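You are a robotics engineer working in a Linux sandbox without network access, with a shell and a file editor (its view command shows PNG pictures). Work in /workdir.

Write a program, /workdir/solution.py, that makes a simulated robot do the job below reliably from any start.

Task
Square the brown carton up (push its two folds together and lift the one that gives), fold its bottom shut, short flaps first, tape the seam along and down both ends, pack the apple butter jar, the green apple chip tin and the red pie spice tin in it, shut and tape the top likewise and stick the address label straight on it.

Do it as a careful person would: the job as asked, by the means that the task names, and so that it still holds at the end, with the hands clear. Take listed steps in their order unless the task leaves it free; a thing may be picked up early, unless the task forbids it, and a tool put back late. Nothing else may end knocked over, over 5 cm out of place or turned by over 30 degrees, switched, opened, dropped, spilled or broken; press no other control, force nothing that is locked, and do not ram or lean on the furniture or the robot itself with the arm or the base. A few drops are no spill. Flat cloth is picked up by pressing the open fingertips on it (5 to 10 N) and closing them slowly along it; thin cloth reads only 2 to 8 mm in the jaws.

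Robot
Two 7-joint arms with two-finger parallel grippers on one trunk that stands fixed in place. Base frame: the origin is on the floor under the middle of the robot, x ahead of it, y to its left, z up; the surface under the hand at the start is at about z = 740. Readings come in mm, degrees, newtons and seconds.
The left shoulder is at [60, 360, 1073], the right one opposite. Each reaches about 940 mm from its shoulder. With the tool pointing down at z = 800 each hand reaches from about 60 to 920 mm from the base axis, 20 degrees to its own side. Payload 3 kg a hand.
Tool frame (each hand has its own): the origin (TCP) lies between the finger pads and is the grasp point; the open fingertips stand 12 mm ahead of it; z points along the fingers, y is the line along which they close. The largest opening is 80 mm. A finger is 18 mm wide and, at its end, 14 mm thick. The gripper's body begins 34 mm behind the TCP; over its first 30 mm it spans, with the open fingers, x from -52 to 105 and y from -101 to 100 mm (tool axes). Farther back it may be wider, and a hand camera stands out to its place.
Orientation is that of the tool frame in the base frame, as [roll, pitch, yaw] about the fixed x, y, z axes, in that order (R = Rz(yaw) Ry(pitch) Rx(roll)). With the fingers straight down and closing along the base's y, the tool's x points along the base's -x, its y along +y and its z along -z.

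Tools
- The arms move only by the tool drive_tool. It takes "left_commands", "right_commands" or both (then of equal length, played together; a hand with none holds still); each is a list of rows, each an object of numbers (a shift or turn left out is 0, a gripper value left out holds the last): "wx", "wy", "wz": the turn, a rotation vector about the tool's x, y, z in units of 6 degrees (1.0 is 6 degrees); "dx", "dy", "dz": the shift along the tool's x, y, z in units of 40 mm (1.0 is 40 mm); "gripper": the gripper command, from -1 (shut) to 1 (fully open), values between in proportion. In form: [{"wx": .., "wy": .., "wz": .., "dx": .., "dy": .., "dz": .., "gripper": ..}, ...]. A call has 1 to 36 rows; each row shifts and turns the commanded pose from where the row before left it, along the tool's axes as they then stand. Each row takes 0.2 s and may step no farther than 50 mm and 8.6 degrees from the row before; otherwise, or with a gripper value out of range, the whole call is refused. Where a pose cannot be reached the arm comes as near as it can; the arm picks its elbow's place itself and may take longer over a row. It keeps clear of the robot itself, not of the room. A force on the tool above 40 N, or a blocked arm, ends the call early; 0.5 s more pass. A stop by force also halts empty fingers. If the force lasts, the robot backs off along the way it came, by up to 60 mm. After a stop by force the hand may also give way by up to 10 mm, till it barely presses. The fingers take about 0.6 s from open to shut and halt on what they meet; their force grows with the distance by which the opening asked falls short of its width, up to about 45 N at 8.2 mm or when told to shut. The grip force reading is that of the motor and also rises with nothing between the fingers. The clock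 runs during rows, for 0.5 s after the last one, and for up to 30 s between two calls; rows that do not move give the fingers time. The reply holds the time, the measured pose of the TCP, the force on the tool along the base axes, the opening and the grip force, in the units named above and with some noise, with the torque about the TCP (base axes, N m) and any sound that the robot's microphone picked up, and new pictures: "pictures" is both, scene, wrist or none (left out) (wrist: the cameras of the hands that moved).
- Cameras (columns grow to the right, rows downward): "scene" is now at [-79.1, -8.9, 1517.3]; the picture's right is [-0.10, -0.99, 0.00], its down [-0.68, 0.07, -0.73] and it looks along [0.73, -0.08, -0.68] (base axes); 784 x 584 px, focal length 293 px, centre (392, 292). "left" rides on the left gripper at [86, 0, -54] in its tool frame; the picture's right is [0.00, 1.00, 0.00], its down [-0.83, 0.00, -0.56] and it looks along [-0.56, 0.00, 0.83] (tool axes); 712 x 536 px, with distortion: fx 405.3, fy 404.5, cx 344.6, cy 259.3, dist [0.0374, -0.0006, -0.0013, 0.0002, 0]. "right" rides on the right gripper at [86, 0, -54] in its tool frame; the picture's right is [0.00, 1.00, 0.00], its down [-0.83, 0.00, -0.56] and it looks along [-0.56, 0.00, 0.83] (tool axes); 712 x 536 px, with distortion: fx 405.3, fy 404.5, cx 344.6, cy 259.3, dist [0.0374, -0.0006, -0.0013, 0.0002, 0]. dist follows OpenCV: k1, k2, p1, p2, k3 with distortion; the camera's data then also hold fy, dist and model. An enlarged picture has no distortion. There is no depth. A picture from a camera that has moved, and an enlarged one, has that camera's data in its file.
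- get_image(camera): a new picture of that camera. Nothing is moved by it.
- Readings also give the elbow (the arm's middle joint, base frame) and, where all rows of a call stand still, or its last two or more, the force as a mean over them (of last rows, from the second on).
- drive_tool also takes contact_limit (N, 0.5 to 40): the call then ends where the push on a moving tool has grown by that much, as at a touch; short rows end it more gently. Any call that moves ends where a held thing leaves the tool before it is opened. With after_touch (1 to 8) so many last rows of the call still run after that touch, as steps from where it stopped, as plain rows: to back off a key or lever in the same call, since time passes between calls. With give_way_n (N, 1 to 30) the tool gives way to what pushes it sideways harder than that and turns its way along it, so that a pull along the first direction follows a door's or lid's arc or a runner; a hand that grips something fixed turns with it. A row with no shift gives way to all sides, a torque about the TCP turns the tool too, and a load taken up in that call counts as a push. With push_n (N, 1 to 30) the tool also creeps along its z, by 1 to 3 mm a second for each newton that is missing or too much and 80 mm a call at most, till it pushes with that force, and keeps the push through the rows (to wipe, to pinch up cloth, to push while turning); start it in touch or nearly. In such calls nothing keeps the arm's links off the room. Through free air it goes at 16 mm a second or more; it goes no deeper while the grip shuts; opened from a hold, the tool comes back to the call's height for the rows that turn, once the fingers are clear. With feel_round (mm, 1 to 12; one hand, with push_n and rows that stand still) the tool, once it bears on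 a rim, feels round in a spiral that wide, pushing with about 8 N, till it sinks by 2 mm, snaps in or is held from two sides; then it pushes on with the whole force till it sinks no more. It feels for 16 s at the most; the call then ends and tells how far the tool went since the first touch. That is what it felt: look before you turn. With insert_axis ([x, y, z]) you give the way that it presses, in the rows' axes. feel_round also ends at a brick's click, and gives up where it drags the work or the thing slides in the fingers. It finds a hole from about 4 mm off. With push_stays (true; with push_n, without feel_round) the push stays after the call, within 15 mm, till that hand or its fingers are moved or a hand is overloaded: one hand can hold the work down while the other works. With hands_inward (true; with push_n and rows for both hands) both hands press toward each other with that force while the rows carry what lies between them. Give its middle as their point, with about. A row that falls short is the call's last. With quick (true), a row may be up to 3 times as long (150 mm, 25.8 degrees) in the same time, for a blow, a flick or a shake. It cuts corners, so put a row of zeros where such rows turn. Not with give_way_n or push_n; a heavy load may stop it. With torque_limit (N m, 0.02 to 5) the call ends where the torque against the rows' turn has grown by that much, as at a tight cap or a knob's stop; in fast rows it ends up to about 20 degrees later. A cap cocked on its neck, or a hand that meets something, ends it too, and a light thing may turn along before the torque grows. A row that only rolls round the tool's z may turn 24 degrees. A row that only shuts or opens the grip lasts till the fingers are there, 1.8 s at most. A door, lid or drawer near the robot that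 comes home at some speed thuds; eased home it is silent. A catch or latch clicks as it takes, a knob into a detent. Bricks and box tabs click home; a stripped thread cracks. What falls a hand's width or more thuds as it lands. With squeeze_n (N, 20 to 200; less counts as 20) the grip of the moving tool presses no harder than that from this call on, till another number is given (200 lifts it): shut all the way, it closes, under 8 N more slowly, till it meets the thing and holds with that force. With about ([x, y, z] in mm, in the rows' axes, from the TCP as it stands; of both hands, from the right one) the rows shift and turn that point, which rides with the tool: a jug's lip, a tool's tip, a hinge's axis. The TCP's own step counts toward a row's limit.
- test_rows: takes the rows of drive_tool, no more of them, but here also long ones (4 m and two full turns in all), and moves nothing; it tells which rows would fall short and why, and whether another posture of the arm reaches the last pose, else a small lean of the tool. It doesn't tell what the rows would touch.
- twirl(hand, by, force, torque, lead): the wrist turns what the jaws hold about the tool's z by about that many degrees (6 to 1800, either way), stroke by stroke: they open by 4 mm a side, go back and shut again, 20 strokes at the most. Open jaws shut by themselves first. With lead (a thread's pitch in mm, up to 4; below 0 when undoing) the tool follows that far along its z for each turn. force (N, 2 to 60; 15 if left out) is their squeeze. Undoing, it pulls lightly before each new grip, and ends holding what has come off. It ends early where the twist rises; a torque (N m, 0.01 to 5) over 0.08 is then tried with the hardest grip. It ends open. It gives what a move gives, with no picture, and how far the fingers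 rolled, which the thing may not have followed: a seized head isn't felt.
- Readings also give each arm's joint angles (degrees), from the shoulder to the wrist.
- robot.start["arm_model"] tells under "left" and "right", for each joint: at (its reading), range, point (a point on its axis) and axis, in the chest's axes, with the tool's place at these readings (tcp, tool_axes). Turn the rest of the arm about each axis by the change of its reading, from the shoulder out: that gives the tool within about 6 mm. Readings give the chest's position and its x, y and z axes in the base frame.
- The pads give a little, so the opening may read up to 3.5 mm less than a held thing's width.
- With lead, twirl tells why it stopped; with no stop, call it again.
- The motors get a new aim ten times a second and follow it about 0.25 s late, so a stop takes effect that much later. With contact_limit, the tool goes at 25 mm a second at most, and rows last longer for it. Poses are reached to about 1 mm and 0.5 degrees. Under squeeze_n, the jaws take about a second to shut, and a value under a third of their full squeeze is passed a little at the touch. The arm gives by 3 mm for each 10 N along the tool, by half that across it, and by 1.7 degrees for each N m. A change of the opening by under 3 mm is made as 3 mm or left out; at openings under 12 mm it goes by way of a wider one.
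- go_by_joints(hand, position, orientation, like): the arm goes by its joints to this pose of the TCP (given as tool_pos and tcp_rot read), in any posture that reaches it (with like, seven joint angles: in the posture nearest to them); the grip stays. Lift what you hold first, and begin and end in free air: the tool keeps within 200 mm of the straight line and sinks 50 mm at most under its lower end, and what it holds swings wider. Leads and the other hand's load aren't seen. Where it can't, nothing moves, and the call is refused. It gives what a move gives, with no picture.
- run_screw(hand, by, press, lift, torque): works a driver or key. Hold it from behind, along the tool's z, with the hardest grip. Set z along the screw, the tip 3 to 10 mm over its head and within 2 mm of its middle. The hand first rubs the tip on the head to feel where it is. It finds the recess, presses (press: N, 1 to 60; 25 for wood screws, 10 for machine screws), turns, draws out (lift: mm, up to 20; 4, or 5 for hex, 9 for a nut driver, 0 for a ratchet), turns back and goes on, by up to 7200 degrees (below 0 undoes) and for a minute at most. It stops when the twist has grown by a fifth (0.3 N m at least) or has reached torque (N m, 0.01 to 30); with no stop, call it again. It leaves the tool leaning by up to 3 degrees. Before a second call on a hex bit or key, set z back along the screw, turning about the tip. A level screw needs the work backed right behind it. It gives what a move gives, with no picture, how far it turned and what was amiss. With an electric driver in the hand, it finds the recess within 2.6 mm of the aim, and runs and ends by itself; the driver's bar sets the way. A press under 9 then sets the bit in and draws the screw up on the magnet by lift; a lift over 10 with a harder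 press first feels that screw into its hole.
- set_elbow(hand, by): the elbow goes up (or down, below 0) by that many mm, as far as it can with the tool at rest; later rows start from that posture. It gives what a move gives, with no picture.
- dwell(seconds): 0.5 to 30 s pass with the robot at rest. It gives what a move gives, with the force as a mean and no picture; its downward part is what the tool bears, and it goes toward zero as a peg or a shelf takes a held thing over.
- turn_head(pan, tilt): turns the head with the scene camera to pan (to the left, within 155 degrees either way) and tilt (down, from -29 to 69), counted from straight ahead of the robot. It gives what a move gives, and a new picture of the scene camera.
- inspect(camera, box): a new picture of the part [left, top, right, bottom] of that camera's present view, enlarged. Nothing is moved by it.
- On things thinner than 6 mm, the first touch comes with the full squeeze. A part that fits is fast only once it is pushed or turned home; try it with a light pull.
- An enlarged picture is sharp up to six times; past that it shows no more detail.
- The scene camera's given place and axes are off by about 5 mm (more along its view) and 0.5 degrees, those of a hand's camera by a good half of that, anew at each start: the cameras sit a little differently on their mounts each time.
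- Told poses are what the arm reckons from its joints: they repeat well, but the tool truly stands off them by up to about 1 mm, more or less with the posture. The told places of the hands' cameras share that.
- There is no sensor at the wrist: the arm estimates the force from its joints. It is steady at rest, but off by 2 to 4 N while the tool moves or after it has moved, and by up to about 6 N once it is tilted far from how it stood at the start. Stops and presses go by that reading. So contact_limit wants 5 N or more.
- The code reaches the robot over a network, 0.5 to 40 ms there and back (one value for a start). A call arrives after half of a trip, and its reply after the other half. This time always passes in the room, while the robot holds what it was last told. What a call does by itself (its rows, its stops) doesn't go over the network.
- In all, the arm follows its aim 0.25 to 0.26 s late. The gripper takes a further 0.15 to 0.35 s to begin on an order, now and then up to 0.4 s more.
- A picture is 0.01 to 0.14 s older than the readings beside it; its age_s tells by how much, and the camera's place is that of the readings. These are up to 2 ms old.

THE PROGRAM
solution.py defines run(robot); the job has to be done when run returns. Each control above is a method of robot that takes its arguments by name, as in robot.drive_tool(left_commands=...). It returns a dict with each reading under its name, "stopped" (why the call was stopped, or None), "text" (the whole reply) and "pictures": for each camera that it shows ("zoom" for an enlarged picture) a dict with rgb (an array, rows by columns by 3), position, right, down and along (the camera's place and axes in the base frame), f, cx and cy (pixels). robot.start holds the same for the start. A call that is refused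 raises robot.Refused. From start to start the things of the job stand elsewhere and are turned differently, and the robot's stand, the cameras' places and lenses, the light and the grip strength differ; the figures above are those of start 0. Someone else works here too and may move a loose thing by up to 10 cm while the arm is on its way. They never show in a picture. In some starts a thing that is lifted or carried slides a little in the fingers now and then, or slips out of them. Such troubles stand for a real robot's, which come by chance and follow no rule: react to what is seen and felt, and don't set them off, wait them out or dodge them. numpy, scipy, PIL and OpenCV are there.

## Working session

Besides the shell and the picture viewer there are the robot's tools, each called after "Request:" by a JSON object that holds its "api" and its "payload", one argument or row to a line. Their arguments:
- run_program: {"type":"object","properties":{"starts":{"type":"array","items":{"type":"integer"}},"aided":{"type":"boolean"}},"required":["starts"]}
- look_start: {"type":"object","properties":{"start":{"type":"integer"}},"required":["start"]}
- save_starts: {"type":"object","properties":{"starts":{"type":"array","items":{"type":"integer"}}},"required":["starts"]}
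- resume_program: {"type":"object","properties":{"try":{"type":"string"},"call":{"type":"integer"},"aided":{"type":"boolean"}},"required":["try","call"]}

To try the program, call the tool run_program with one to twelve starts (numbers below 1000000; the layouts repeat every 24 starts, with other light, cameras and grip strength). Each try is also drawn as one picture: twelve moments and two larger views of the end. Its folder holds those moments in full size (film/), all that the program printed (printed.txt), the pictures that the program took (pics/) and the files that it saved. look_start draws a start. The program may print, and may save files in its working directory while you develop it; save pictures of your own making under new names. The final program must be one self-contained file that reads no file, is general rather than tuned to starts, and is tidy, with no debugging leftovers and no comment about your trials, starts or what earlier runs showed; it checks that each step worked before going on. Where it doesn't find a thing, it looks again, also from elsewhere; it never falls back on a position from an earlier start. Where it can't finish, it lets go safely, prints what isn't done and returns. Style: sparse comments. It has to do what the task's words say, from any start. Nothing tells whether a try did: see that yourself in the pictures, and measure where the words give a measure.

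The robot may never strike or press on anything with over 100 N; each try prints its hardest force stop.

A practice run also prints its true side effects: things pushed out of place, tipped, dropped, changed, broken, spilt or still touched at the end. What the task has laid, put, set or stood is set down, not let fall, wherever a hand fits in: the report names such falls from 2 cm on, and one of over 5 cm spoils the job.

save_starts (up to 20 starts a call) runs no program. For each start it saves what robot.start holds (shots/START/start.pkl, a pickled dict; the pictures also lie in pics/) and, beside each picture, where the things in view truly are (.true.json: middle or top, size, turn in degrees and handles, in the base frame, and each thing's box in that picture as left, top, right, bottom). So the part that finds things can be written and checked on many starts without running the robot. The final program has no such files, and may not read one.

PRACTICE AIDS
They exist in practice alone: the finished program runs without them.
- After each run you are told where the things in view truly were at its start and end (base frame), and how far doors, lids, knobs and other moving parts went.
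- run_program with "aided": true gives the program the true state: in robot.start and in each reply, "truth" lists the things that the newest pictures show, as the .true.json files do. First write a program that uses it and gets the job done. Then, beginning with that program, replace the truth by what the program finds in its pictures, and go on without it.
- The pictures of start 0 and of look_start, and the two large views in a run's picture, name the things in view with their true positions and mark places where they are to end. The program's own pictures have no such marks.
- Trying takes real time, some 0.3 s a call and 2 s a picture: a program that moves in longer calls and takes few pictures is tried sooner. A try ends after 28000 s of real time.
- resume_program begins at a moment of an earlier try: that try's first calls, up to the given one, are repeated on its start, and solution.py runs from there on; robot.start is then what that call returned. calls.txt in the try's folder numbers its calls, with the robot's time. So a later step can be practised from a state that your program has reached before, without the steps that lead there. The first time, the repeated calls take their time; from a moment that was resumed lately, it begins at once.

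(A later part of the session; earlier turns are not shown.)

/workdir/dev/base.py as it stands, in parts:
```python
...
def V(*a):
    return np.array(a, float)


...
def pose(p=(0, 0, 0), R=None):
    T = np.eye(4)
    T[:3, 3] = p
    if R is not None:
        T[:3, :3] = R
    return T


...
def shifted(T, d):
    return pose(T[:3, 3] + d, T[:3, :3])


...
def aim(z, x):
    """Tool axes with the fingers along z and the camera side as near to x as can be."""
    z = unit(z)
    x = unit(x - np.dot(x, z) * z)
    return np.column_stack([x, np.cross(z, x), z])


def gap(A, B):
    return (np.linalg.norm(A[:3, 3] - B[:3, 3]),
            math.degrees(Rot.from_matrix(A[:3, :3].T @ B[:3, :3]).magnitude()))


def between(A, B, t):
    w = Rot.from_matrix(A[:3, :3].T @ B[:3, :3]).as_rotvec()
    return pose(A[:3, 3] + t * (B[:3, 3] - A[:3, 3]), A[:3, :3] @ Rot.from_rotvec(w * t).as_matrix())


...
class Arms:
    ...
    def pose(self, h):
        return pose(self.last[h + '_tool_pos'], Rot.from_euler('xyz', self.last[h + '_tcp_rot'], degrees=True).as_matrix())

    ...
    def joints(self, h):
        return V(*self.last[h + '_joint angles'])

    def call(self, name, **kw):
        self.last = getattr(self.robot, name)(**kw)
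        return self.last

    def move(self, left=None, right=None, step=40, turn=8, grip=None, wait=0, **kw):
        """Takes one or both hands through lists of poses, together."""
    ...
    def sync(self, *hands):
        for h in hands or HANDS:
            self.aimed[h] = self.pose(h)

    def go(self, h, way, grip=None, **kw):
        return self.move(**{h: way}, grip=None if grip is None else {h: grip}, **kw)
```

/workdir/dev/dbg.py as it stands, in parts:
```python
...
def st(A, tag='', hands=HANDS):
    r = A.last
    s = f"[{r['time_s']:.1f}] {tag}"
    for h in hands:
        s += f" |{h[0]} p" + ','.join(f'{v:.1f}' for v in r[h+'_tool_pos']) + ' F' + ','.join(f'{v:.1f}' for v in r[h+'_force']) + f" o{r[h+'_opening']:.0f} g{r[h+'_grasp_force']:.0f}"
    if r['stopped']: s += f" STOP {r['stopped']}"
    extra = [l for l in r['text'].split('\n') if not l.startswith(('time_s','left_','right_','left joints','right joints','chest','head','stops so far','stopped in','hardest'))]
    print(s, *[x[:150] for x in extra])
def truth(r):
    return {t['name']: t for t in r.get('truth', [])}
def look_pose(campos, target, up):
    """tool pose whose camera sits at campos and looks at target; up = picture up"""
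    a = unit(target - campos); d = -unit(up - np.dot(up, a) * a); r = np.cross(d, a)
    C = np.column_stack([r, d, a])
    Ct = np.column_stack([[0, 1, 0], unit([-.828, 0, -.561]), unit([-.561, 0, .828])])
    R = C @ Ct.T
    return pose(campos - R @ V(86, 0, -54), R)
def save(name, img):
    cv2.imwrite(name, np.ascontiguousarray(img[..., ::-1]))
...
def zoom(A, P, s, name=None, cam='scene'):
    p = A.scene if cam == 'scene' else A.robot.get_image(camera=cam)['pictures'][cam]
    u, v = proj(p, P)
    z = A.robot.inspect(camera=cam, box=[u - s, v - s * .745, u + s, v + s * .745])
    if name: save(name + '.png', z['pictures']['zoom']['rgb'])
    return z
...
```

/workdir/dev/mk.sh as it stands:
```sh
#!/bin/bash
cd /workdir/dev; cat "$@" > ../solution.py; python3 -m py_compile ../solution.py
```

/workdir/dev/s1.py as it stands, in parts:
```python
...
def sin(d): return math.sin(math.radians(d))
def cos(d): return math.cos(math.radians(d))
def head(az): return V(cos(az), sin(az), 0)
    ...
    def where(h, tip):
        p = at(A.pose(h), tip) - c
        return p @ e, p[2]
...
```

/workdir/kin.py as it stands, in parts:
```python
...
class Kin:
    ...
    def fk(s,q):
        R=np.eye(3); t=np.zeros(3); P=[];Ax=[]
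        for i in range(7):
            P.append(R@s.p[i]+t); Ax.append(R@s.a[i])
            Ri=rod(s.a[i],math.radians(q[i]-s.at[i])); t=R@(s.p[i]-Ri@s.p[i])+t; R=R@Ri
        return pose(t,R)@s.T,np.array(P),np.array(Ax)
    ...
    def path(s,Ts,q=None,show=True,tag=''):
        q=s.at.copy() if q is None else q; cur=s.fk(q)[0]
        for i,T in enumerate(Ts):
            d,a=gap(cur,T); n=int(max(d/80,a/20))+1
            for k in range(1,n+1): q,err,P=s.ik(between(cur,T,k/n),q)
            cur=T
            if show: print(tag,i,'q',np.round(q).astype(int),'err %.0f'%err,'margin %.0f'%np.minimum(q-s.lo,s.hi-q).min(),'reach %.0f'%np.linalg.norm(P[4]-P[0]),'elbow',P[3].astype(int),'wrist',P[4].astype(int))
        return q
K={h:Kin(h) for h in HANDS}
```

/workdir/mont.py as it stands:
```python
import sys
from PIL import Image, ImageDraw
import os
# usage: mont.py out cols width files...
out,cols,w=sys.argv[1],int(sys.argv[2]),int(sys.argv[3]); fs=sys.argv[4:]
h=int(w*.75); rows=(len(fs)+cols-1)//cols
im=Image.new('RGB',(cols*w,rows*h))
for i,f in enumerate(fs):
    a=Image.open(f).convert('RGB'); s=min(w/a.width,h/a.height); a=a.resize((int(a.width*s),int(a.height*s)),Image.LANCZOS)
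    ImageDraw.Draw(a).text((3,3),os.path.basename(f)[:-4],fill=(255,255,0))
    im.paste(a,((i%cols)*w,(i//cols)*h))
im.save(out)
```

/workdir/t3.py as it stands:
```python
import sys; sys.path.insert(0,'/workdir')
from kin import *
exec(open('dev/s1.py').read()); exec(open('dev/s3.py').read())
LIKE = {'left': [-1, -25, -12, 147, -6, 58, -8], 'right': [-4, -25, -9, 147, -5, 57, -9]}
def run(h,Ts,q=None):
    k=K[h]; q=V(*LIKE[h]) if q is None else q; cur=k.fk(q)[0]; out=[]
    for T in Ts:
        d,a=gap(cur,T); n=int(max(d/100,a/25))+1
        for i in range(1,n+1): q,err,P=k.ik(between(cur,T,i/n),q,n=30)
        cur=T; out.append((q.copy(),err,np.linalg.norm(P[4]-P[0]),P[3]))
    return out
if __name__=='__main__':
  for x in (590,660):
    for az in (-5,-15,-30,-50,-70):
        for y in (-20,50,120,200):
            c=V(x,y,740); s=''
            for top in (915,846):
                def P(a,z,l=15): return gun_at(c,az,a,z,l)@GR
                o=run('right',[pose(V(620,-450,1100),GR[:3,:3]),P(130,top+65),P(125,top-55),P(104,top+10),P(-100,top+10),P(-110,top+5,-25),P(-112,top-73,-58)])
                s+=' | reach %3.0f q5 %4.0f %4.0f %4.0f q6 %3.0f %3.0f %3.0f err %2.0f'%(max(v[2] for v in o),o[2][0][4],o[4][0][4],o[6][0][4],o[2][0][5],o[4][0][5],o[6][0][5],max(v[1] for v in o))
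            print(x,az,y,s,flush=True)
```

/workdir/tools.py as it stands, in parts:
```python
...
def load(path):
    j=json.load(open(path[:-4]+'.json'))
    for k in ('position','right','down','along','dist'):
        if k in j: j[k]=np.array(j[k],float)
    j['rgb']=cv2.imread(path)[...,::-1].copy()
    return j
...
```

View /workdir/runs/037_start3/film.png

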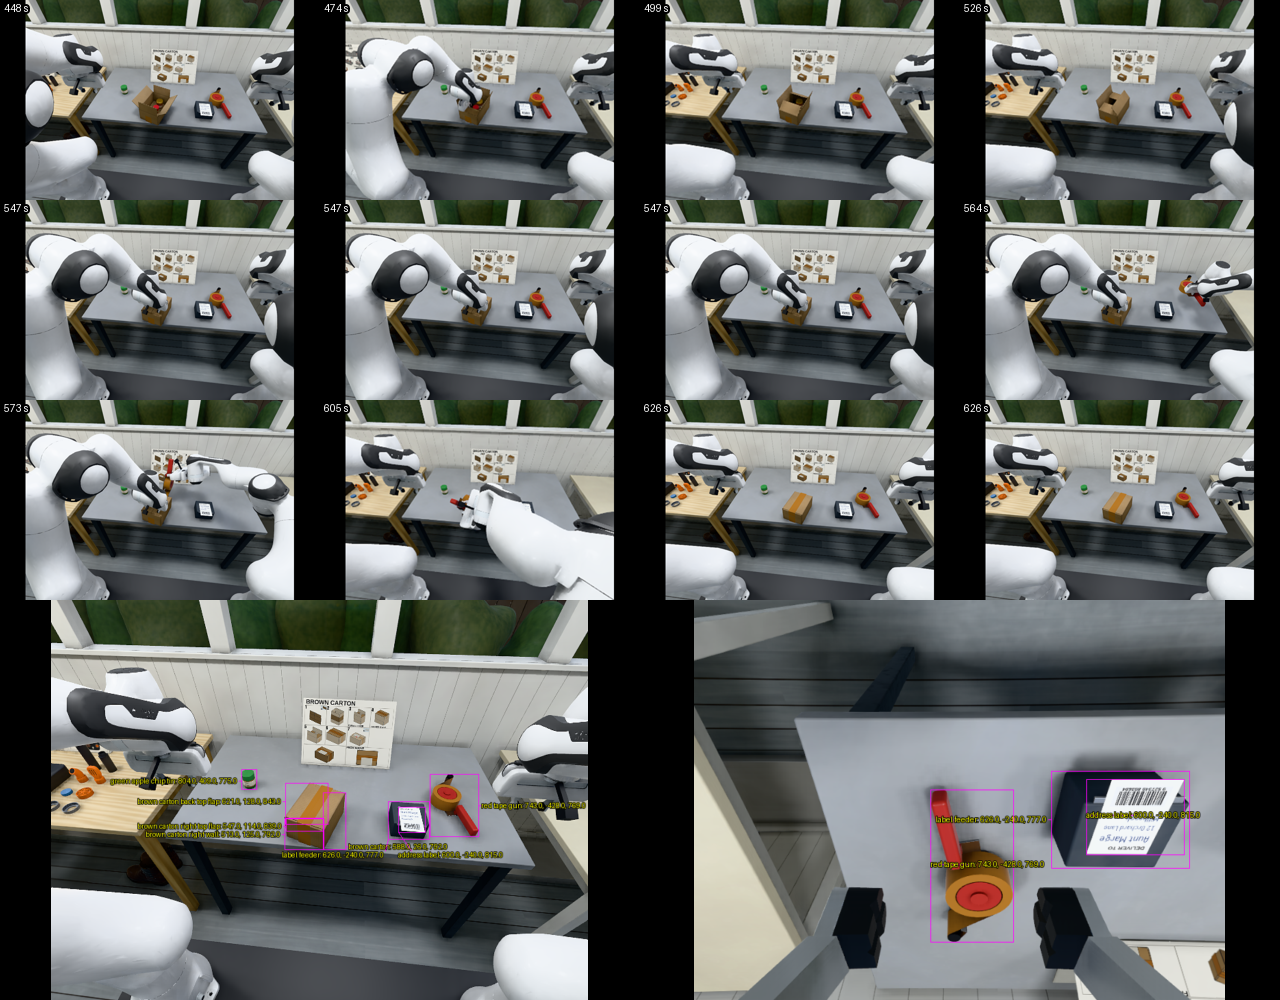

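```bash
cd /workdir; cat runs/037_start3/printed.txt | tail -30; python3 mont.py v/a.png 2 700 runs/036_start0/pics/018_right.png runs/036_start9/pics/018_right.png runs/037_start3/q0.png runs/036_start0/pics/005_zoom.png
```

```text
[551.3] at gun |r p691.1,-399.6,781.7 F0.0,-1.8,0.9 o50 g0
[555.0] slid |r p699.3,-449.2,782.1 F0.7,-4.0,0.8 o22 g30
[ 740.7 -424.2  769. ]
[559.7] at gun |r p704.7,-447.7,773.0 F0.5,-0.8,0.1 o50 g0
     back T=90.0 front T=90.0 left T=89.7 right T=89.7 ([574.0, 30.0, 792.0], 162.0, 90)
[-0.07, 0.06, -0.1] {'name': 'red tape gun', 'centre': [742.0, -423.0, 769.0], 'size': [307.0, 125.0, 58.0], 'yaw': 10.0, 'tilt': 0, 'foot_top_z': [740.0, 798.0], 'handles': [[653.0, -457.0, 769.0]]}
[561.0] gripped |r p704.3,-447.9,773.2 F-0.6,-2.2,1.3 o22 g30
[563.5] lifted |r p704.7,-447.8,892.6 F0.2,-0.9,-2.8 o22 g30
     back T=90.0 front T=90.0 left T=89.7 right T=89.7 ([574.0, 30.0, 792.0], 162.0, 90)
{'name': 'red tape gun', 'centre': [742.0, -424.0, 889.0], 'size': [307.0, 125.0, 58.0], 'yaw': 10.0, 'tilt': 0, 'foot_top_z': [859.0, 918.0], 'handles': [[653.0, -457.0, 888.0]]} [ 741.2 -424.2  888.6]
     back T=90.0 front T=90.0 left T=89.7 right T=89.7 ([574.0, 30.0, 792.0], 162.0, 90)
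[572.8] beside |r p799.9,27.2,956.6 F0.8,-2.4,-2.5 o22 g30
     back T=90.0 front T=90.0 left T=89.7 right T=89.7 ([574.0, 30.0, 792.0], 162.0, 90)
{'name': 'red tape gun', 'centre': [807.0, 29.0, 913.0], 'size': [307.0, 125.0, 58.0], 'yaw': 162.0, 'tilt': 90, 'foot_top_z': [748.0, 1077.0], 'handles': [[814.0, 27.0, 1007.0]]} [806.9  29.2 913.6]
[574.8] wall |l p526.7,121.3,857.1 F-2.1,1.6,12.2 o69 g0 |r p778.1,34.3,956.7 F4.1,-3.3,-4.9 o22 g30
[580.8] top |l p526.7,121.3,856.9 F-1.8,1.5,11.8 o70 g0 |r p689.9,63.0,1022.5 F0.7,-2.5,0.5 o22 g30 heard: rip, rip
[588.5] side hold |l p620.0,142.8,859.0 F-5.4,1.3,15.6 o60 g0 |r p690.4,63.4,1022.8 F0.7,-1.4,-0.4 o22 g30
[293.0, 312.8, 1297.2]
   !! text: right hand out of reach, approached as far as the arm can: row 17 (row 17: joint 5 at its end (1 is at the shoulder); short by 8.0 mm and 2.0 degrees)
[596.3] corner |l p620.7,142.6,859.1 F-3.6,0.1,15.1 o60 g0 |r p427.7,149.5,1021.9 F1.7,-1.6,-4.6 o22 g30 right hand out of reach, approached as far as the arm can: row 17 (row 17: joint 5 at its end (1 is at the shoulder); short by 8.0 mm and 2.0 degrees)
   !! text: right hand out of reach, approached as far as the arm can: row 4 (row 4: joint 5 at its end (1 is at the shoulder); short by 5.0 mm and 1.0 degrees)
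[599.2] down |l p621.0,142.7,859.1 F-0.8,-1.6,13.3 o60 g0 |r p413.4,154.5,1000.9 F-1.7,-1.7,-3.2 o22 g30 right hand out of reach, approached as far as the arm can: row 4 (row 4: joint 5 at its end (1 is at the shoulder); short by 5.0 mm and 1.0 degrees) heard: rip
[132.7, 39.3, -78.1, 133.1, 163.6, 45.5, 11.9]
   !! text: right hand out of reach, approached as far as the arm can: row 1 (row 1: joint 5 at its end (1 is at the shoulder); short by 28.0 mm and 0.0 degrees)
[600.0] cut |l p621.0,142.7,859.1 F-1.8,-1.1,14.2 o60 g0 |r p413.8,153.9,997.7 F-1.4,-1.0,-4.6 o22 g30 right hand out of reach, approached as far as the arm can: row 1 (row 1: joint 5 at its end (1 is at the shoulder); short by 28.0 mm and 0.0 degrees)
   !! text: right hand out of reach, approached as far as the arm can: row 1 (row 1: joint 5 at its end (1 is at the shoulder); short by 12.0 mm and 0.0 degrees)
[600.7] off |l p621.0,142.7,859.1 F-1.1,-1.4,13.4 o60 g0 |r p414.1,154.3,995.7 F-1.2,-1.4,-3.0 o22 g30 right hand out of reach, approached as far as the arm can: row 1 (row 1: joint 5 at its end (1 is at the shoulder); short by 12.0 mm and 0.0 degrees)
[616.6] down |r p706.4,-450.1,778.9 F1.2,-0.2,-2.5 o22 g30
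     back T=90.3 right T=90.0 ([588.0, 26.0, 792.0], 162.0, 90)Traceback (most recent call last):
  File "/workdir/mont.py", line 9, in <module>
    a=Image.open(f).convert('RGB'); s=min(w/a.width,h/a.height); a=a.resize((int(a.width*s),int(a.height*s)),Image.LANCZOS)
      ~~~~~~~~~~^^^
    fp = builtins.open(filename, "rb")
FileNotFoundError: [Errno 2] No such file or directory: 'runs/036_start9/pics/018_right.png'
```

View /workdir/v/a.png

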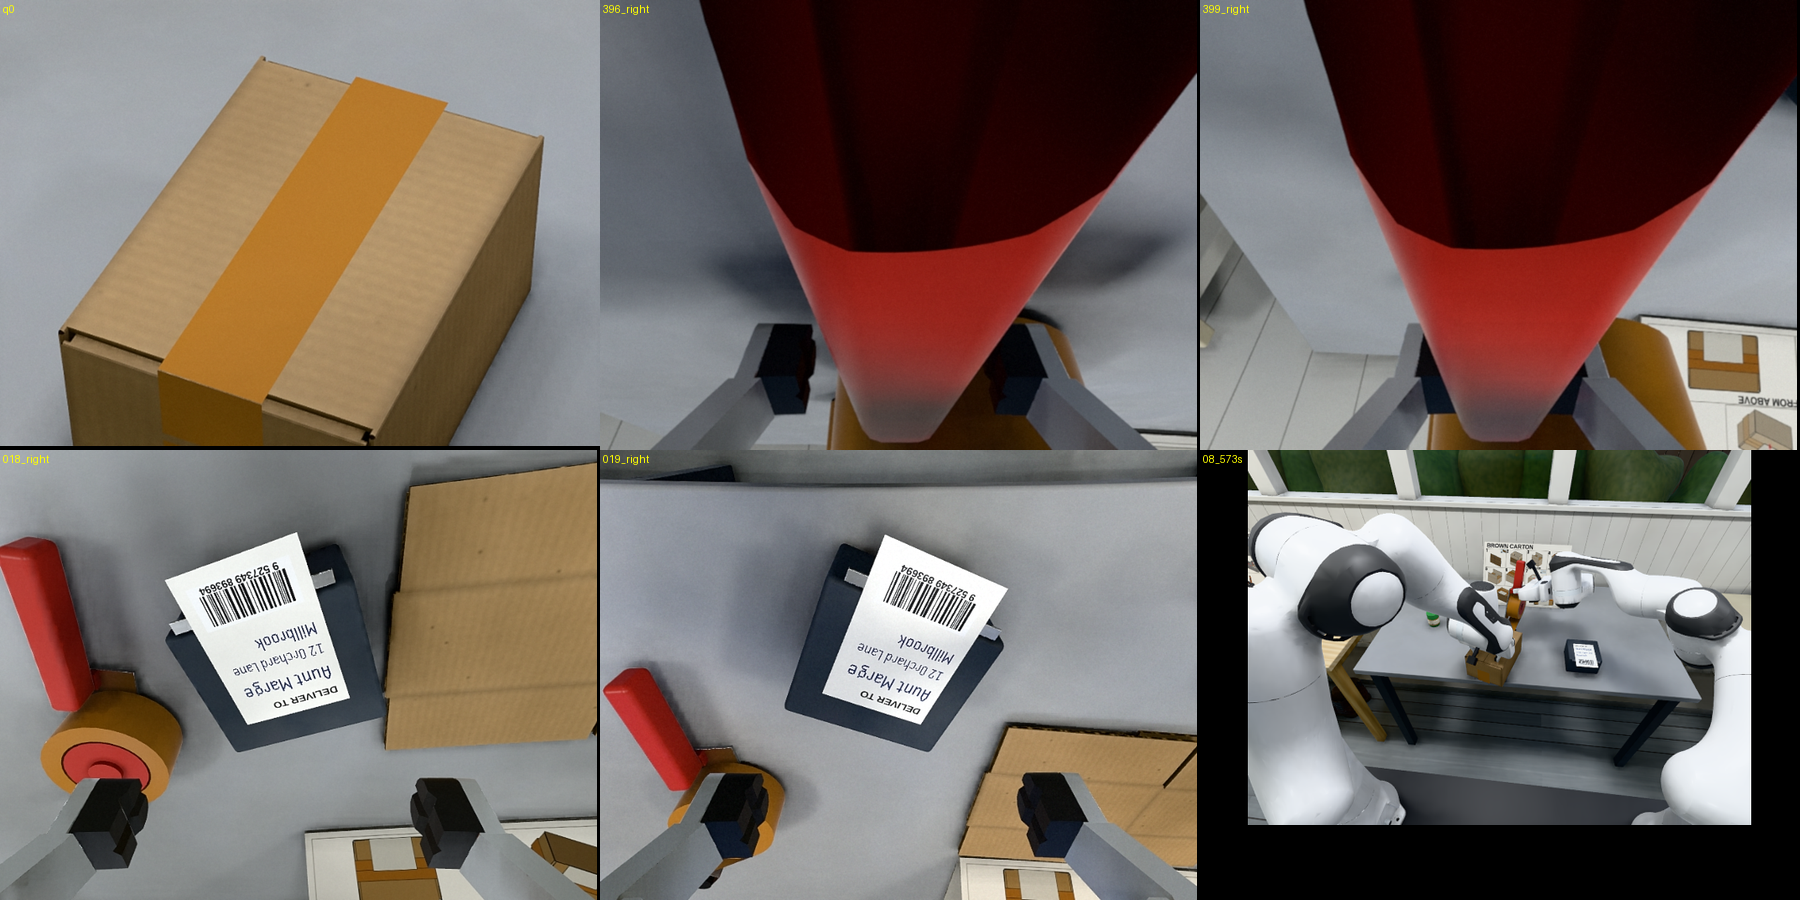

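```bash
cd /workdir; ls -t v | head -60; ls runs/003_start2 runs/004_start3 runs/005_start3 runs/003_start2/pics | head -80; cat runs/036_start0/truth.json | python3 -c "
import json,sys
T=json.load(sys.stdin)
for k,v in T.items():
    if 'flap' not in k: print(k, {a:b for a,b in v.items() if a not in ('name','box')})"
```

```text
a.png
m.png
b.png
m1.png
m0.png
runs/003_start2:
calls.txt
film
film.png
pics
printed.txt
solution.py

runs/003_start2/pics:
000_left.json
000_left.png
000_right.json
000_right.png
000_scene.json
000_scene.png
001_left.json
001_left.png
001_right.json
001_right.png
001_scene.json
001_scene.png
002_zoom.json
002_zoom.png
003_zoom.json
003_zoom.png
004_zoom.json
004_zoom.png
005_zoom.json
005_zoom.png

runs/004_start3:
calls.txt
film
film.png
g0.png
g1.png
g2.png
g3.png
g4.png
g5.png
g6.png
pics
printed.txt
solution.py

runs/005_start3:
calls.txt
film
film.png
h0.png
h1.png
h2.png
hf0.png
hf1.png
hf2.png
n0.png
n1.png
n2.png
pics
printed.txt
solution.py
brown carton {'centre': [646.0, -33.0, 742.0], 'size': [200.0, 101.0, 4.0], 'yaw': -85.0, 'tilt': 0, 'foot_top_z': [740.0, 743.0]}
apple butter jar {'centre': [726.0, 272.0, 773.0], 'size': [52.0, 52.0, 66.0], 'yaw': 1.0, 'tilt': 0, 'foot_top_z': [740.0, 806.0]}
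brown carton inside {'top': [601.0, -38.0, 813.0], 'size': [188.0, 128.0], 'yaw': -85.0}
green apple chip tin {'centre': [732.0, 158.0, 775.0], 'size': [54.0, 54.0, 70.0], 'yaw': -71.0, 'tilt': 0, 'foot_top_z': [740.0, 810.0]}
red pie spice tin {'centre': [810.0, 46.0, 767.0], 'size': [44.0, 44.0, 55.0], 'yaw': 113.0, 'tilt': 0, 'foot_top_z': [740.0, 795.0]}
address label {'centre': [626.0, -371.0, 815.0], 'size': [76.0, 114.0, 0.0], 'yaw': -71.0, 'tilt': 0, 'foot_top_z': [814.0, 816.0]}
label feeder {'centre': [650.0, -362.0, 777.0], 'size': [120.0, 118.0, 75.0], 'yaw': -71.0, 'tilt': 0, 'foot_top_z': [740.0, 815.0]}
brown carton back wall {'centre': [659.0, -173.0, 751.0], 'moves': 'turns', 'axis': [-1.0, -0.1, 0.0], 'pivot': [668.0, -272.0, 749.0], 'now': 178.0, 'shut_open': [90.0, 0.0]}
brown carton left wall {'centre': [643.0, -3.0, 748.0], 'moves': 'turns', 'axis': [-1.0, -0.1, 0.0], 'pivot': [649.0, -73.0, 749.0], 'now': 2.0, 'shut_open': [90.0, 0.0]}
red tape gun {'centre': [732.0, -526.0, 769.0], 'size': [307.0, 125.0, 58.0], 'yaw': -7.0, 'tilt': 0, 'foot_top_z': [740.0, 798.0], 'handles': [[637.0, -532.0, 769.0]]}
brown carton right wall {'centre': [662.0, -203.0, 744.0], 'moves': 'turns', 'axis': [-1.0, -0.1, 0.0], 'pivot': [655.0, -133.0, 743.0], 'now': 2.0, 'shut_open': [90.0, 0.0]}
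```

```bash
cd /workdir; python3 mont.py v/a.png 2 800 runs/003_start2/pics/002_zoom.png runs/003_start2/pics/003_zoom.png runs/003_start2/pics/004_zoom.png runs/003_start2/pics/005_zoom.png
```

```text
(no output)
```

View /workdir/v/a.png

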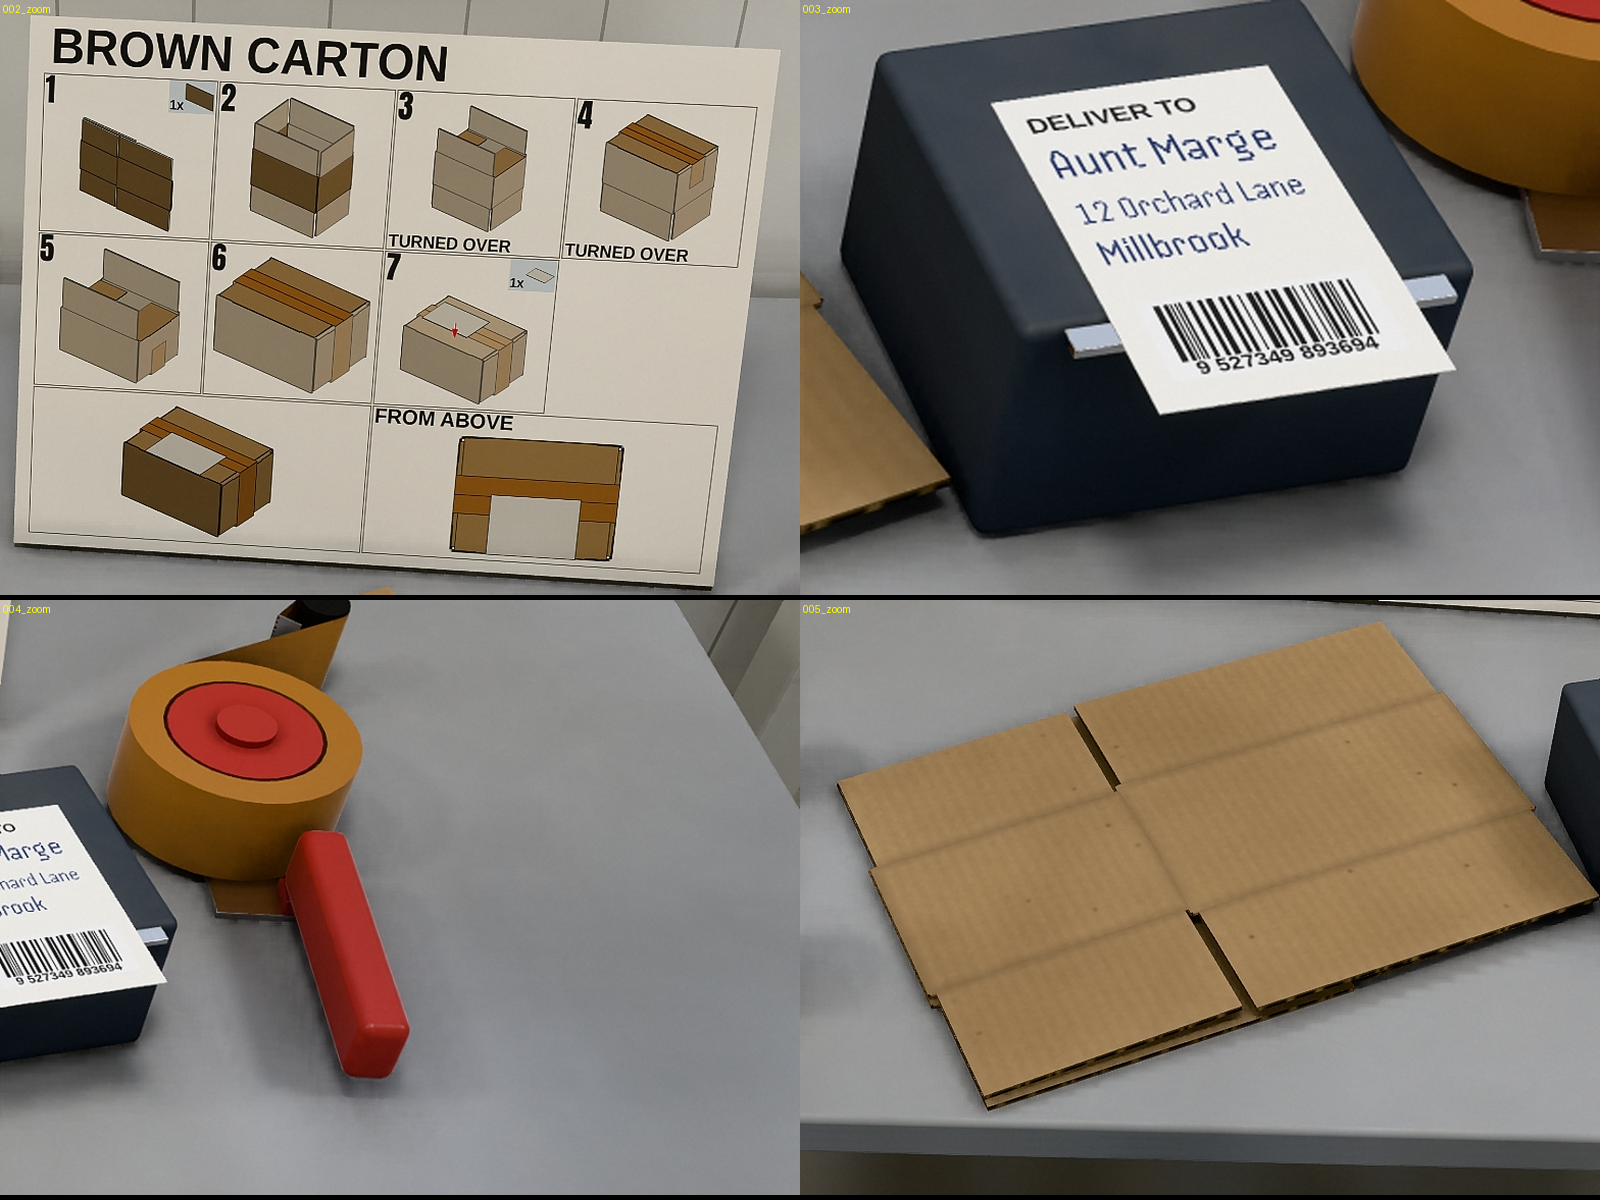

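```bash
cd /workdir; cat > t4.py <<'EOF'
import sys; sys.path.insert(0,'/workdir')
from t3 import *
for side in (1,-1):
  for (x,y,az) in ((559,-240,0),(590,-385,19),(500,-200,-5),(585,-335,-27),(740,-295,19),(295,-312,-23)):
    s=head(az); R=aim(cos(32)*s-sin(32)*Z, side*head(az+90))
    T=pose(V(x,y,816)-12*R[:,2],R)
    s2=head(-15); R2=aim(cos(32)*s2-sin(32)*Z, side*head(-15+90))
    o=run('right',[shifted(T,100*Z-40*s),T,shifted(T,100*Z),pose(V(550,20,870),R2)])
    print(side,x,y,az,[(np.round(v[0]).astype(int).tolist(),round(v[1])) for v in (o[1],o[3])], o[1][3].astype(int))
EOF
python3 t4.py
```

```text
1 559 -240 0 [([160, -39, -144, 156, 25, -29, 77], 374), ([160, -48, -133, 126, 62, -29, 78], 524)] [ 313 -401 1274]
1 590 -385 19 [([24, 24, -30, 141, 145, 48, -67], 0), ([93, 66, -49, 89, 152, -29, 19], 22)] [ 251 -319 1334]
1 500 -200 -5 [([72, 42, -27, 158, 36, -29, 115], 246), ([123, 95, -74, 120, 77, 27, 115], 54)] [ 179 -118 1256]
1 585 -335 -27 [([57, 49, -33, 145, 41, -29, 115], 137), ([123, 95, -74, 120, 77, 27, 115], 54)] [ 250 -145 1229]
1 740 -295 19 [([34, 41, -30, 112, 149, 35, -51], 0), ([93, 66, -49, 89, 152, -29, 19], 22)] [ 301 -247 1262]
1 295 -312 -23 [([-160, -59, -90, 170, -89, 113, -79], 459), ([-160, -73, -86, 170, -131, 108, -137], 1000)] [ 286 -189 1235]
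-1 559 -240 0 [([-23, 23, 36, 145, -157, 46, 68], 0), ([-4, 45, 57, 121, -113, 77, 44], 0)] [ 249 -386 1337]
-1 590 -385 19 [([-78, 72, 61, 150, 0, -29, -168], 140), ([114, 70, -67, 127, 14, 6, -14], 0)] [ 196 -650 1134]
-1 500 -200 -5 [([-10, 18, 35, 152, -142, 53, 71], 0), ([7, 36, 44, 120, -107, 67, 47], 0)] [ 228 -340 1352]
-1 585 -335 -27 [([-19, 23, 27, 141, -134, 51, 66], 0), ([9, 35, 42, 120, -106, 66, 47], 0)] [ 253 -385 1334]
-1 740 -295 19 [([-66, 87, 68, 108, -154, 23, -20], 0), ([-13, 57, 68, 122, -122, 87, 40], 0)] [ 260 -617 1056]
-1 295 -312 -23 [([-16, -88, 114, 170, -77, -29, 103], 150), ([-75, -95, 86, 97, -111, -29, 115], 155)] [-223 -200 1051]
```

```bash
cd /workdir; cat > aik.py <<'EOF'
import sys; sys.path.insert(0,'/workdir')
from kin import *
exec(open('/workdir/dev/s1.py').read()); exec(open('/workdir/dev/s3.py').read())
LO=V(-164,-99,-164,6,-164,-33,-209); HI=V(164,99,164,174,164,179,119)
SH={'left':V(60,360,1073),'right':V(60,-360,1073)}
def dot(a,b): return (a*b).sum(-1)
def nrm(a): return a/np.linalg.norm(a,axis=-1,keepdims=True)
def sols(h,T,step=3):
    """all postures (n,7), elbows, over joint 7"""
    q7=np.arange(-209,119.1,step); t=np.radians(q7)[:,None]
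    x,y,z=T[:3,:3].T
    x6=np.cos(t)*-x+np.sin(t)*y*SG
    p6=T[:3,3]-210.4*z-88*x6
    z6=np.cross(x6,z)*1.0
    v=SH[h]-p6; L=np.linalg.norm(v,axis=1)
    a,b=math.hypot(316,82.5),math.hypot(384,82.5)
    with np.errstate(invalid='ignore'):
        A246=np.arccos((a*a+b*b-L*L)/(2*a*b)); A462=np.arccos((b*b+L*L-a*a)/(2*b*L))
        q4=-(A246+math.atan2(316,82.5)+math.atan2(384,82.5)-2*np.pi)
        ang=A462+math.atan2(82.5,384)
        u=v/L[:,None]; cz,cx=dot(u,z[None]),dot(u,x6); r=np.hypot(cz,cx); ph=np.arctan2(cx,cz)
        d=np.arccos(-np.cos(ang)/r)
    out=[]
    for sg in (1,-1):
        q6=(ph+sg*d+np.pi/2)%(2*np.pi)-np.pi/2
        z5=np.cos(q6)[:,None]*z+np.sin(q6)[:,None]*x6
        n=nrm(v-dot(v,z5)[:,None]*z5)
        p4=p6-384*z5+82.5*n
        z3=np.cos(q4)[:,None]*z5-np.sin(q4)[:,None]*n
        x3=np.sin(q4)[:,None]*z5+np.cos(q4)[:,None]*n
        ax4=np.cross(z3,x3)
        ax6=np.cross(z5[:,:]*0+z,x6)
        q5=np.arctan2(dot(np.cross(ax4,-ax6),z5),dot(ax4,-ax6))
        for s2 in (1,-1):
            q2=s2*np.arccos(np.clip(z3[:,2],-1,1)); q1=np.arctan2(s2*z3[:,1],s2*z3[:,0])
            ax2=np.stack([-np.sin(q1),np.cos(q1),0*q1],1)
            q3=np.arctan2(dot(np.cross(ax2,ax4),z3),dot(ax2,ax4))
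            out.append(np.c_[np.degrees(np.c_[q1,q2,q3,q4,q5,q6]),q7,p4,p6])
    o=np.vstack(out); o=o[np.isfinite(o).all(1)]
    m=np.minimum(o[:,:7]-LO,HI-o[:,:7]); m[:,3]=np.minimum(m[:,3]*2,o[:,3]-35)
    m=m.min(1)
    return o[m>0],m[m>0]
SG=1
def dense(Ts,mm=25,deg=6):
    out=[Ts[0]]; idx=[0]
    for A,B in zip(Ts,Ts[1:]):
        d,a=gap(A,B); n=int(max(d/mm,a/deg))+1
        out+=[between(A,B,k/n) for k in range(1,n+1)]; idx.append(len(out)-1)
    return out,idx
def best(h,Ts,jump=14,minz=900,step=2):
    D,idx=dense(Ts); prev=None; back=[]
    for i,T in enumerate(D):
        o,m=sols(h,T,step); k=o[:,9]>minz; o,m=o[k],m[k]
        if not len(o): return -1,i,None
        if prev is None: val=m; b=None
        else:
            d=np.abs(o[:,None,:7]-prev[None,:,:7]).max(2)
            c=np.where(d<jump,pv[None]-d*1e-3,-1); b=c.argmax(1); val=np.minimum(c.max(1),m+1e-3*0)
            if val.max()<=0: return -1,i,None
        back.append((o,b)); prev,pv=o,val
    j=pv.argmax(); path=[]
    for o,b in back[::-1]:
        path.append(o[j]); j=b[j] if b is not None else 0
    path=np.array(path[::-1])
    return pv.max(),len(D),path[idx]
if __name__=='__main__':
    np.set_printoptions(precision=0,suppress=True,linewidth=200)
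    for SG in (1,-1):
      for q in ([20,30,-20,100,40,60,30],[-50,-30,60,130,-100,-20,-100]):
        T,P,_=K['right'].fk(V(*q)); o,m=sols('right',T,1); k=np.abs(o[:,6]-q[6])<.5; print(SG,q,P[3]); print(o[k])
EOF
python3 aik.py
```

```text
1 [20, 30, -20, 100, 40, 60, 30] [ 281. -310. 1308.]
[[  20.   30.  -20.  100.   40.   60.   30.  280. -309. 1309.  634. -325. 1139.]
 [-160.  -30.  160.  100.   40.   60.   30.  280. -309. 1309.  634. -325. 1139.]]
1 [-50, -30, 60, 130, -100, -20, -100] [  36. -220. 1367.]
[[ 130.   32. -120.  130.  -99.  -21. -100.   32. -214. 1364.  419. -213. 1297.]
 [ -50.  -32.   60.  130.  -99.  -21. -100.   32. -214. 1364.  419. -213. 1297.]]
-1 [20, 30, -20, 100, 40, 60, 30] [ 281. -310. 1308.]
[]
-1 [-50, -30, 60, 130, -100, -20, -100] [  36. -220. 1367.]
[[ 152.   24. -114.  140.   71.   -5. -100.    8. -246. 1374.  329.  -97. 1205.]
 [ -28.  -24.   66.  140.   71.   -5. -100.    8. -246. 1374.  329.  -97. 1205.]
 [ 123.   89. -110.  140.  109.   54. -100.  -48.  -53. 1104.  329.  -97. 1205.]
 [ -57.  -89.   70.  140.  109.   54. -100.  -48.  -53. 1104.  329.  -97. 1205.]]
```

```bash
cd /workdir; cat > t4.py <<'EOF'
from aik import *
np.set_printoptions(precision=0,suppress=True,linewidth=200)
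for pitch in (32,42,52):
 for side in (1,-1):
  for (x,y,az) in ((559,-240,0),(590,-385,19),(500,-200,-5),(585,-335,-27),(740,-295,19),(295,-312,-23)):
    s=head(az); R=aim(cos(pitch)*s-sin(pitch)*Z, side*head(az+90))
    T=pose(V(x,y,816)-12*R[:,2],R)
    s2=head(-15); R2=aim(cos(pitch)*s2-sin(pitch)*Z, side*head(-15+90))
    m,n,p=best('right',[shifted(T,100*Z-40*s),T,shifted(T,100*Z)])
    m2,n2,p2=best('right',[shifted(T,100*Z-40*s),T,shifted(T,100*Z),pose(V(550,20,870),R2)])
    print(pitch,side,x,y,az,round(m),p is not None and p[1,:10],round(m2),p2 is not None and p2[3,:10])
EOF
python3 t4.py
```

```text
32 1 559 -240 0 7 [ -30.   24.   42.  146. -157.   48. -115.  249. -404. 1335.] 7 [  -2.   42.   55.  121. -111.   75. -135.  311. -302. 1274.]
32 1 590 -385 19 19 [   5.   20.  -12.  141.  145.   44.  -73.  247. -361. 1341.] 3 [ -21.   82.   79.  125. -140.  106. -153.  383. -398. 1102.]
32 1 500 -200 -5 23 [ -10.   18.   35.  152. -141.   53. -109.  225. -341. 1354.] 23 [  -7.   48.   61.  122. -115.   80. -137.  329. -322. 1254.]
32 1 585 -335 -27 32 [  31.   22.  -21.  139. -132.   38. -101.  237. -286. 1337.] 32 [  92.   39.  -50.  121.  -73.   26. -133.  114. -117. 1285.]
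32 1 740 -295 19 15 [  37.   42.  -33.  113.  149.   36.  -49.  297. -236. 1261.] 10 [ -16.   63.   72.  123. -126.   93. -143.  363. -364. 1194.]
32 1 295 -312 -23 3 [ -32.  -66.  144.  164.  158.   -5.   71. -180. -150. 1143.] 2 [ -80.  -79.  109.   89. -160.  -31.  -19.   80.  -36. 1109.]
32 -1 559 -240 0 7 [ -30.   24.   42.  146. -157.   48.   65.  249. -404. 1335.] 7 [  -2.   42.   55.  121. -111.   75.   45.  311. -302. 1274.]
32 -1 590 -385 19 18 [ -36.   23.   27.  139.  146.   36.   93.  236. -444. 1335.] 8 [ -22.   88.   81.  126. -146.  109.   23.  383. -405. 1069.]
32 -1 500 -200 -5 23 [ -10.   18.   35.  152. -141.   53.   71.  225. -341. 1354.] 23 [  -7.   48.   61.  122. -115.   80.   43.  329. -322. 1254.]
32 -1 585 -335 -27 32 [  31.   22.  -21.  139. -132.   38.   79.  237. -286. 1337.] 32 [  92.   39.  -50.  121.  -73.   26.   47.  114. -117. 1285.]
32 -1 740 -295 19 12 [   3.   37.    2.  110.  152.   26.  107.  314. -344. 1278.] 10 [ -16.   63.   72.  123. -126.   93.   37.  363. -364. 1194.]
32 -1 295 -312 -23 3 [ -32.  -66.  144.  164.  158.   -5. -109. -180. -150. 1143.] 2 [ -80.  -79.  109.   89. -160.  -31. -199.   80.  -36. 1109.]
42 1 559 -240 0 18 [ -58.   42.   64.  144. -146.   45. -145.  250. -521. 1284.] 18 [ -18.   62.   73.  121. -117.   85. -147.  359. -376. 1203.]
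42 1 590 -385 19 27 [  47.   29.  -49.  140.  137.   41.  -49.  243. -255. 1323.] 14 [ -18.   62.   73.  121. -117.   85. -147.  359. -376. 1203.]
42 1 500 -200 -5 27 [ -49.   34.   66.  152. -137.   52. -133.  250. -463. 1318.] 27 [ -21.   72.   78.  122. -124.   93. -151.  374. -396. 1154.]
42 1 585 -335 -27 37 [  -9.   20.   15.  138. -127.   34. -119.  243. -369. 1343.] 37 [  -4.   40.   54.  120. -102.   65. -141.  303. -310. 1285.]
42 1 740 -295 19 31 [  41.   44.  -36.  110.  133.   27.  -31.  293. -220. 1254.] 24 [  -4.   40.   54.  120. -102.   65. -141.  303. -310. 1285.]
42 1 295 -312 -23 2 [ -40.  -45.   99.  173. -138.    6.  -45.  -66. -150. 1289.] 0 [ -87.  -68.  117.   87. -163.  -33.  -25.  115.  -49. 1156.]
42 -1 559 -240 0 18 [ -58.   42.   64.  144. -146.   45.   35.  250. -521. 1284.] 18 [ -18.   62.   73.  121. -117.   85.   33.  359. -376. 1203.]
42 -1 590 -385 19 22 [ -93.   77.   65.  135. -142.   23.  -33.  119. -679. 1113.] 22 [ -22.   77.   80.  123. -127.   96.   27.  378. -403. 1132.]
42 -1 500 -200 -5 27 [ -49.   34.   66.  152. -137.   52.   47.  250. -463. 1318.] 27 [ -21.   72.   78.  122. -124.   93.   29.  374. -396. 1154.]
42 -1 585 -335 -27 37 [  -9.   20.   15.  138. -127.   34.   61.  243. -369. 1343.] 37 [  -4.   40.   54.  120. -102.   65.   39.  303. -310. 1285.]
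42 -1 740 -295 19 29 [ -57.   70.   59.  107. -134.   18.  -19.  289. -582. 1143.] 29 [ -12.   48.   64.  120. -108.   73.   37.  330. -340. 1256.]
42 -1 295 -312 -23 2 [ -36.  -56.  132.  168.  161.    1. -127. -143. -138. 1201.] 0 [ -94.  -59.  136.   87.  161.  -33. -177.  139.  -64. 1186.]
52 1 559 -240 0 33 [ -58.   42.   64.  141. -130.   38. -159.  249. -525. 1282.] 33 [ -21.   64.   76.  119. -109.   80. -153.  361. -392. 1194.]
52 1 590 -385 19 41 [  48.   29.  -48.  136.  123.   31.  -35.  240. -249. 1321.] 23 [ -18.   55.   70.  119. -103.   72. -151.  344. -371. 1233.]
52 1 500 -200 -5 38 [ -47.   29.   63.  148. -125.   39. -141.  240. -446. 1332.] 38 [ -18.   55.   70.  119. -103.   72. -151.  344. -371. 1233.]
52 1 585 -335 -27 48 [ -38.   25.   39.  137. -116.   32. -139.  242. -434. 1334.] 44 [ -18.   55.   70.  119. -103.   72. -151.  344. -371. 1233.]
52 1 740 -295 19 55 [  41.   44.  -35.  108.  109.   22.   -9.  294. -219. 1252.] 11 [  65.   27.  -26.  121.  -58.   24. -159.  180. -184. 1320.]
52 1 295 -312 -23 2 [ -44.  -30.   84.  173. -145.    7.  -59.    7. -195. 1350.] -1 False
52 -1 559 -240 0 33 [ -58.   42.   64.  141. -130.   38.   21.  249. -525. 1282.] 33 [ -21.   64.   76.  119. -109.   80.   27.  361. -392. 1194.]
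52 -1 590 -385 19 39 [ -84.   60.   63.  134. -125.   19.  -33.  164. -643. 1198.] 38 [ -18.   55.   70.  119. -103.   72.   29.  344. -371. 1233.]
52 -1 500 -200 -5 38 [ -47.   29.   63.  148. -125.   39.   39.  240. -446. 1332.] 38 [ -18.   55.   70.  119. -103.   72.   29.  344. -371. 1233.]
52 -1 585 -335 -27 48 [ -38.   25.   39.  137. -116.   32.   41.  242. -434. 1334.] 44 [ -18.   55.   70.  119. -103.   72.   29.  344. -371. 1233.]
52 -1 740 -295 19 36 [ -44.   55.   44.  106. -105.   10.  -31.  310. -522. 1207.] 35 [ -18.   55.   70.  119. -103.   72.   29.  344. -371. 1233.]
52 -1 295 -312 -23 2 [ -42.  -44.  119.  169.  161.    4. -147.  -75. -139. 1272.] -1 False
```

```bash
cd /workdir/dev; cat > s4.py <<'EOF'

def joints_to(A, h, T, like):
    A.call('go_by_joints', hand=h, position=list(map(float, T[:3, 3])), orientation=list(map(float, Rot.from_matrix(T[:3, :3]).as_euler('xyz', degrees=True))), like=like); A.sync(h)
    A.go(h, T)

def pinch_pose(p, az, pitch):
    s = head(az)
    R = aim(cos(pitch) * s - sin(pitch) * Z, -head(az + 90))
    return pose(p - 12 * R[:, 2], R)
EOF
cat > r.py <<'EOF'
def run(robot):
    A = Arms(robot)
    A.scene = robot.get_image(camera='scene')['pictures']['scene']
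    s = head(0); p = V(543, -240, 815.5) + 16 * s
    T = pinch_pose(p, 0, 42)
    joints_to(A, 'right', shifted(T, 150 * Z - 40 * s), [-40, 30, 55, 144, -140, 45, 40]); print(A.joints('right'))
    A.go('left', look_pose(V(590, 60, 930), V(590, -240, 840), -Z))
    def shot(n):
        st(A, n, ['right']); r = robot.inspect(camera='left', box=[156, 100, 556, 400]); save(n + '.png', r['pictures']['zoom']['rgb'][::-1, ::-1])
        print(truth(r).get('address label'))
    A.go('right', shifted(T, -40 * s), grip=36, step=25)
    A.go('right', T, step=8, wait=2); shot('q0'); print(A.joints('right'))
    A.move(grip={'right': 0}, wait=3); shot('q1')
    def peel(L, th=45): return pinch_pose(p + 8 * s + L * s + (8 + L) * (sin(th) * Z - cos(th) * s), 0, th)
    A.go('right', [peel(0), peel(30)], step=5, wait=1); shot('q2')
    A.go('right', [peel(60)], step=5, wait=1); shot('q3')
    A.go('right', [peel(100)], step=5, wait=1); shot('q4')
    A.go('right', [peel(150)], step=10, wait=3); shot('q5')
    zoom(A, p + 80 * Z, 60, 'q6')
EOF
./mk.sh base.py dbg.py s1.py s2.py s3.py s4.py r.py
```

```text
(no output)
```

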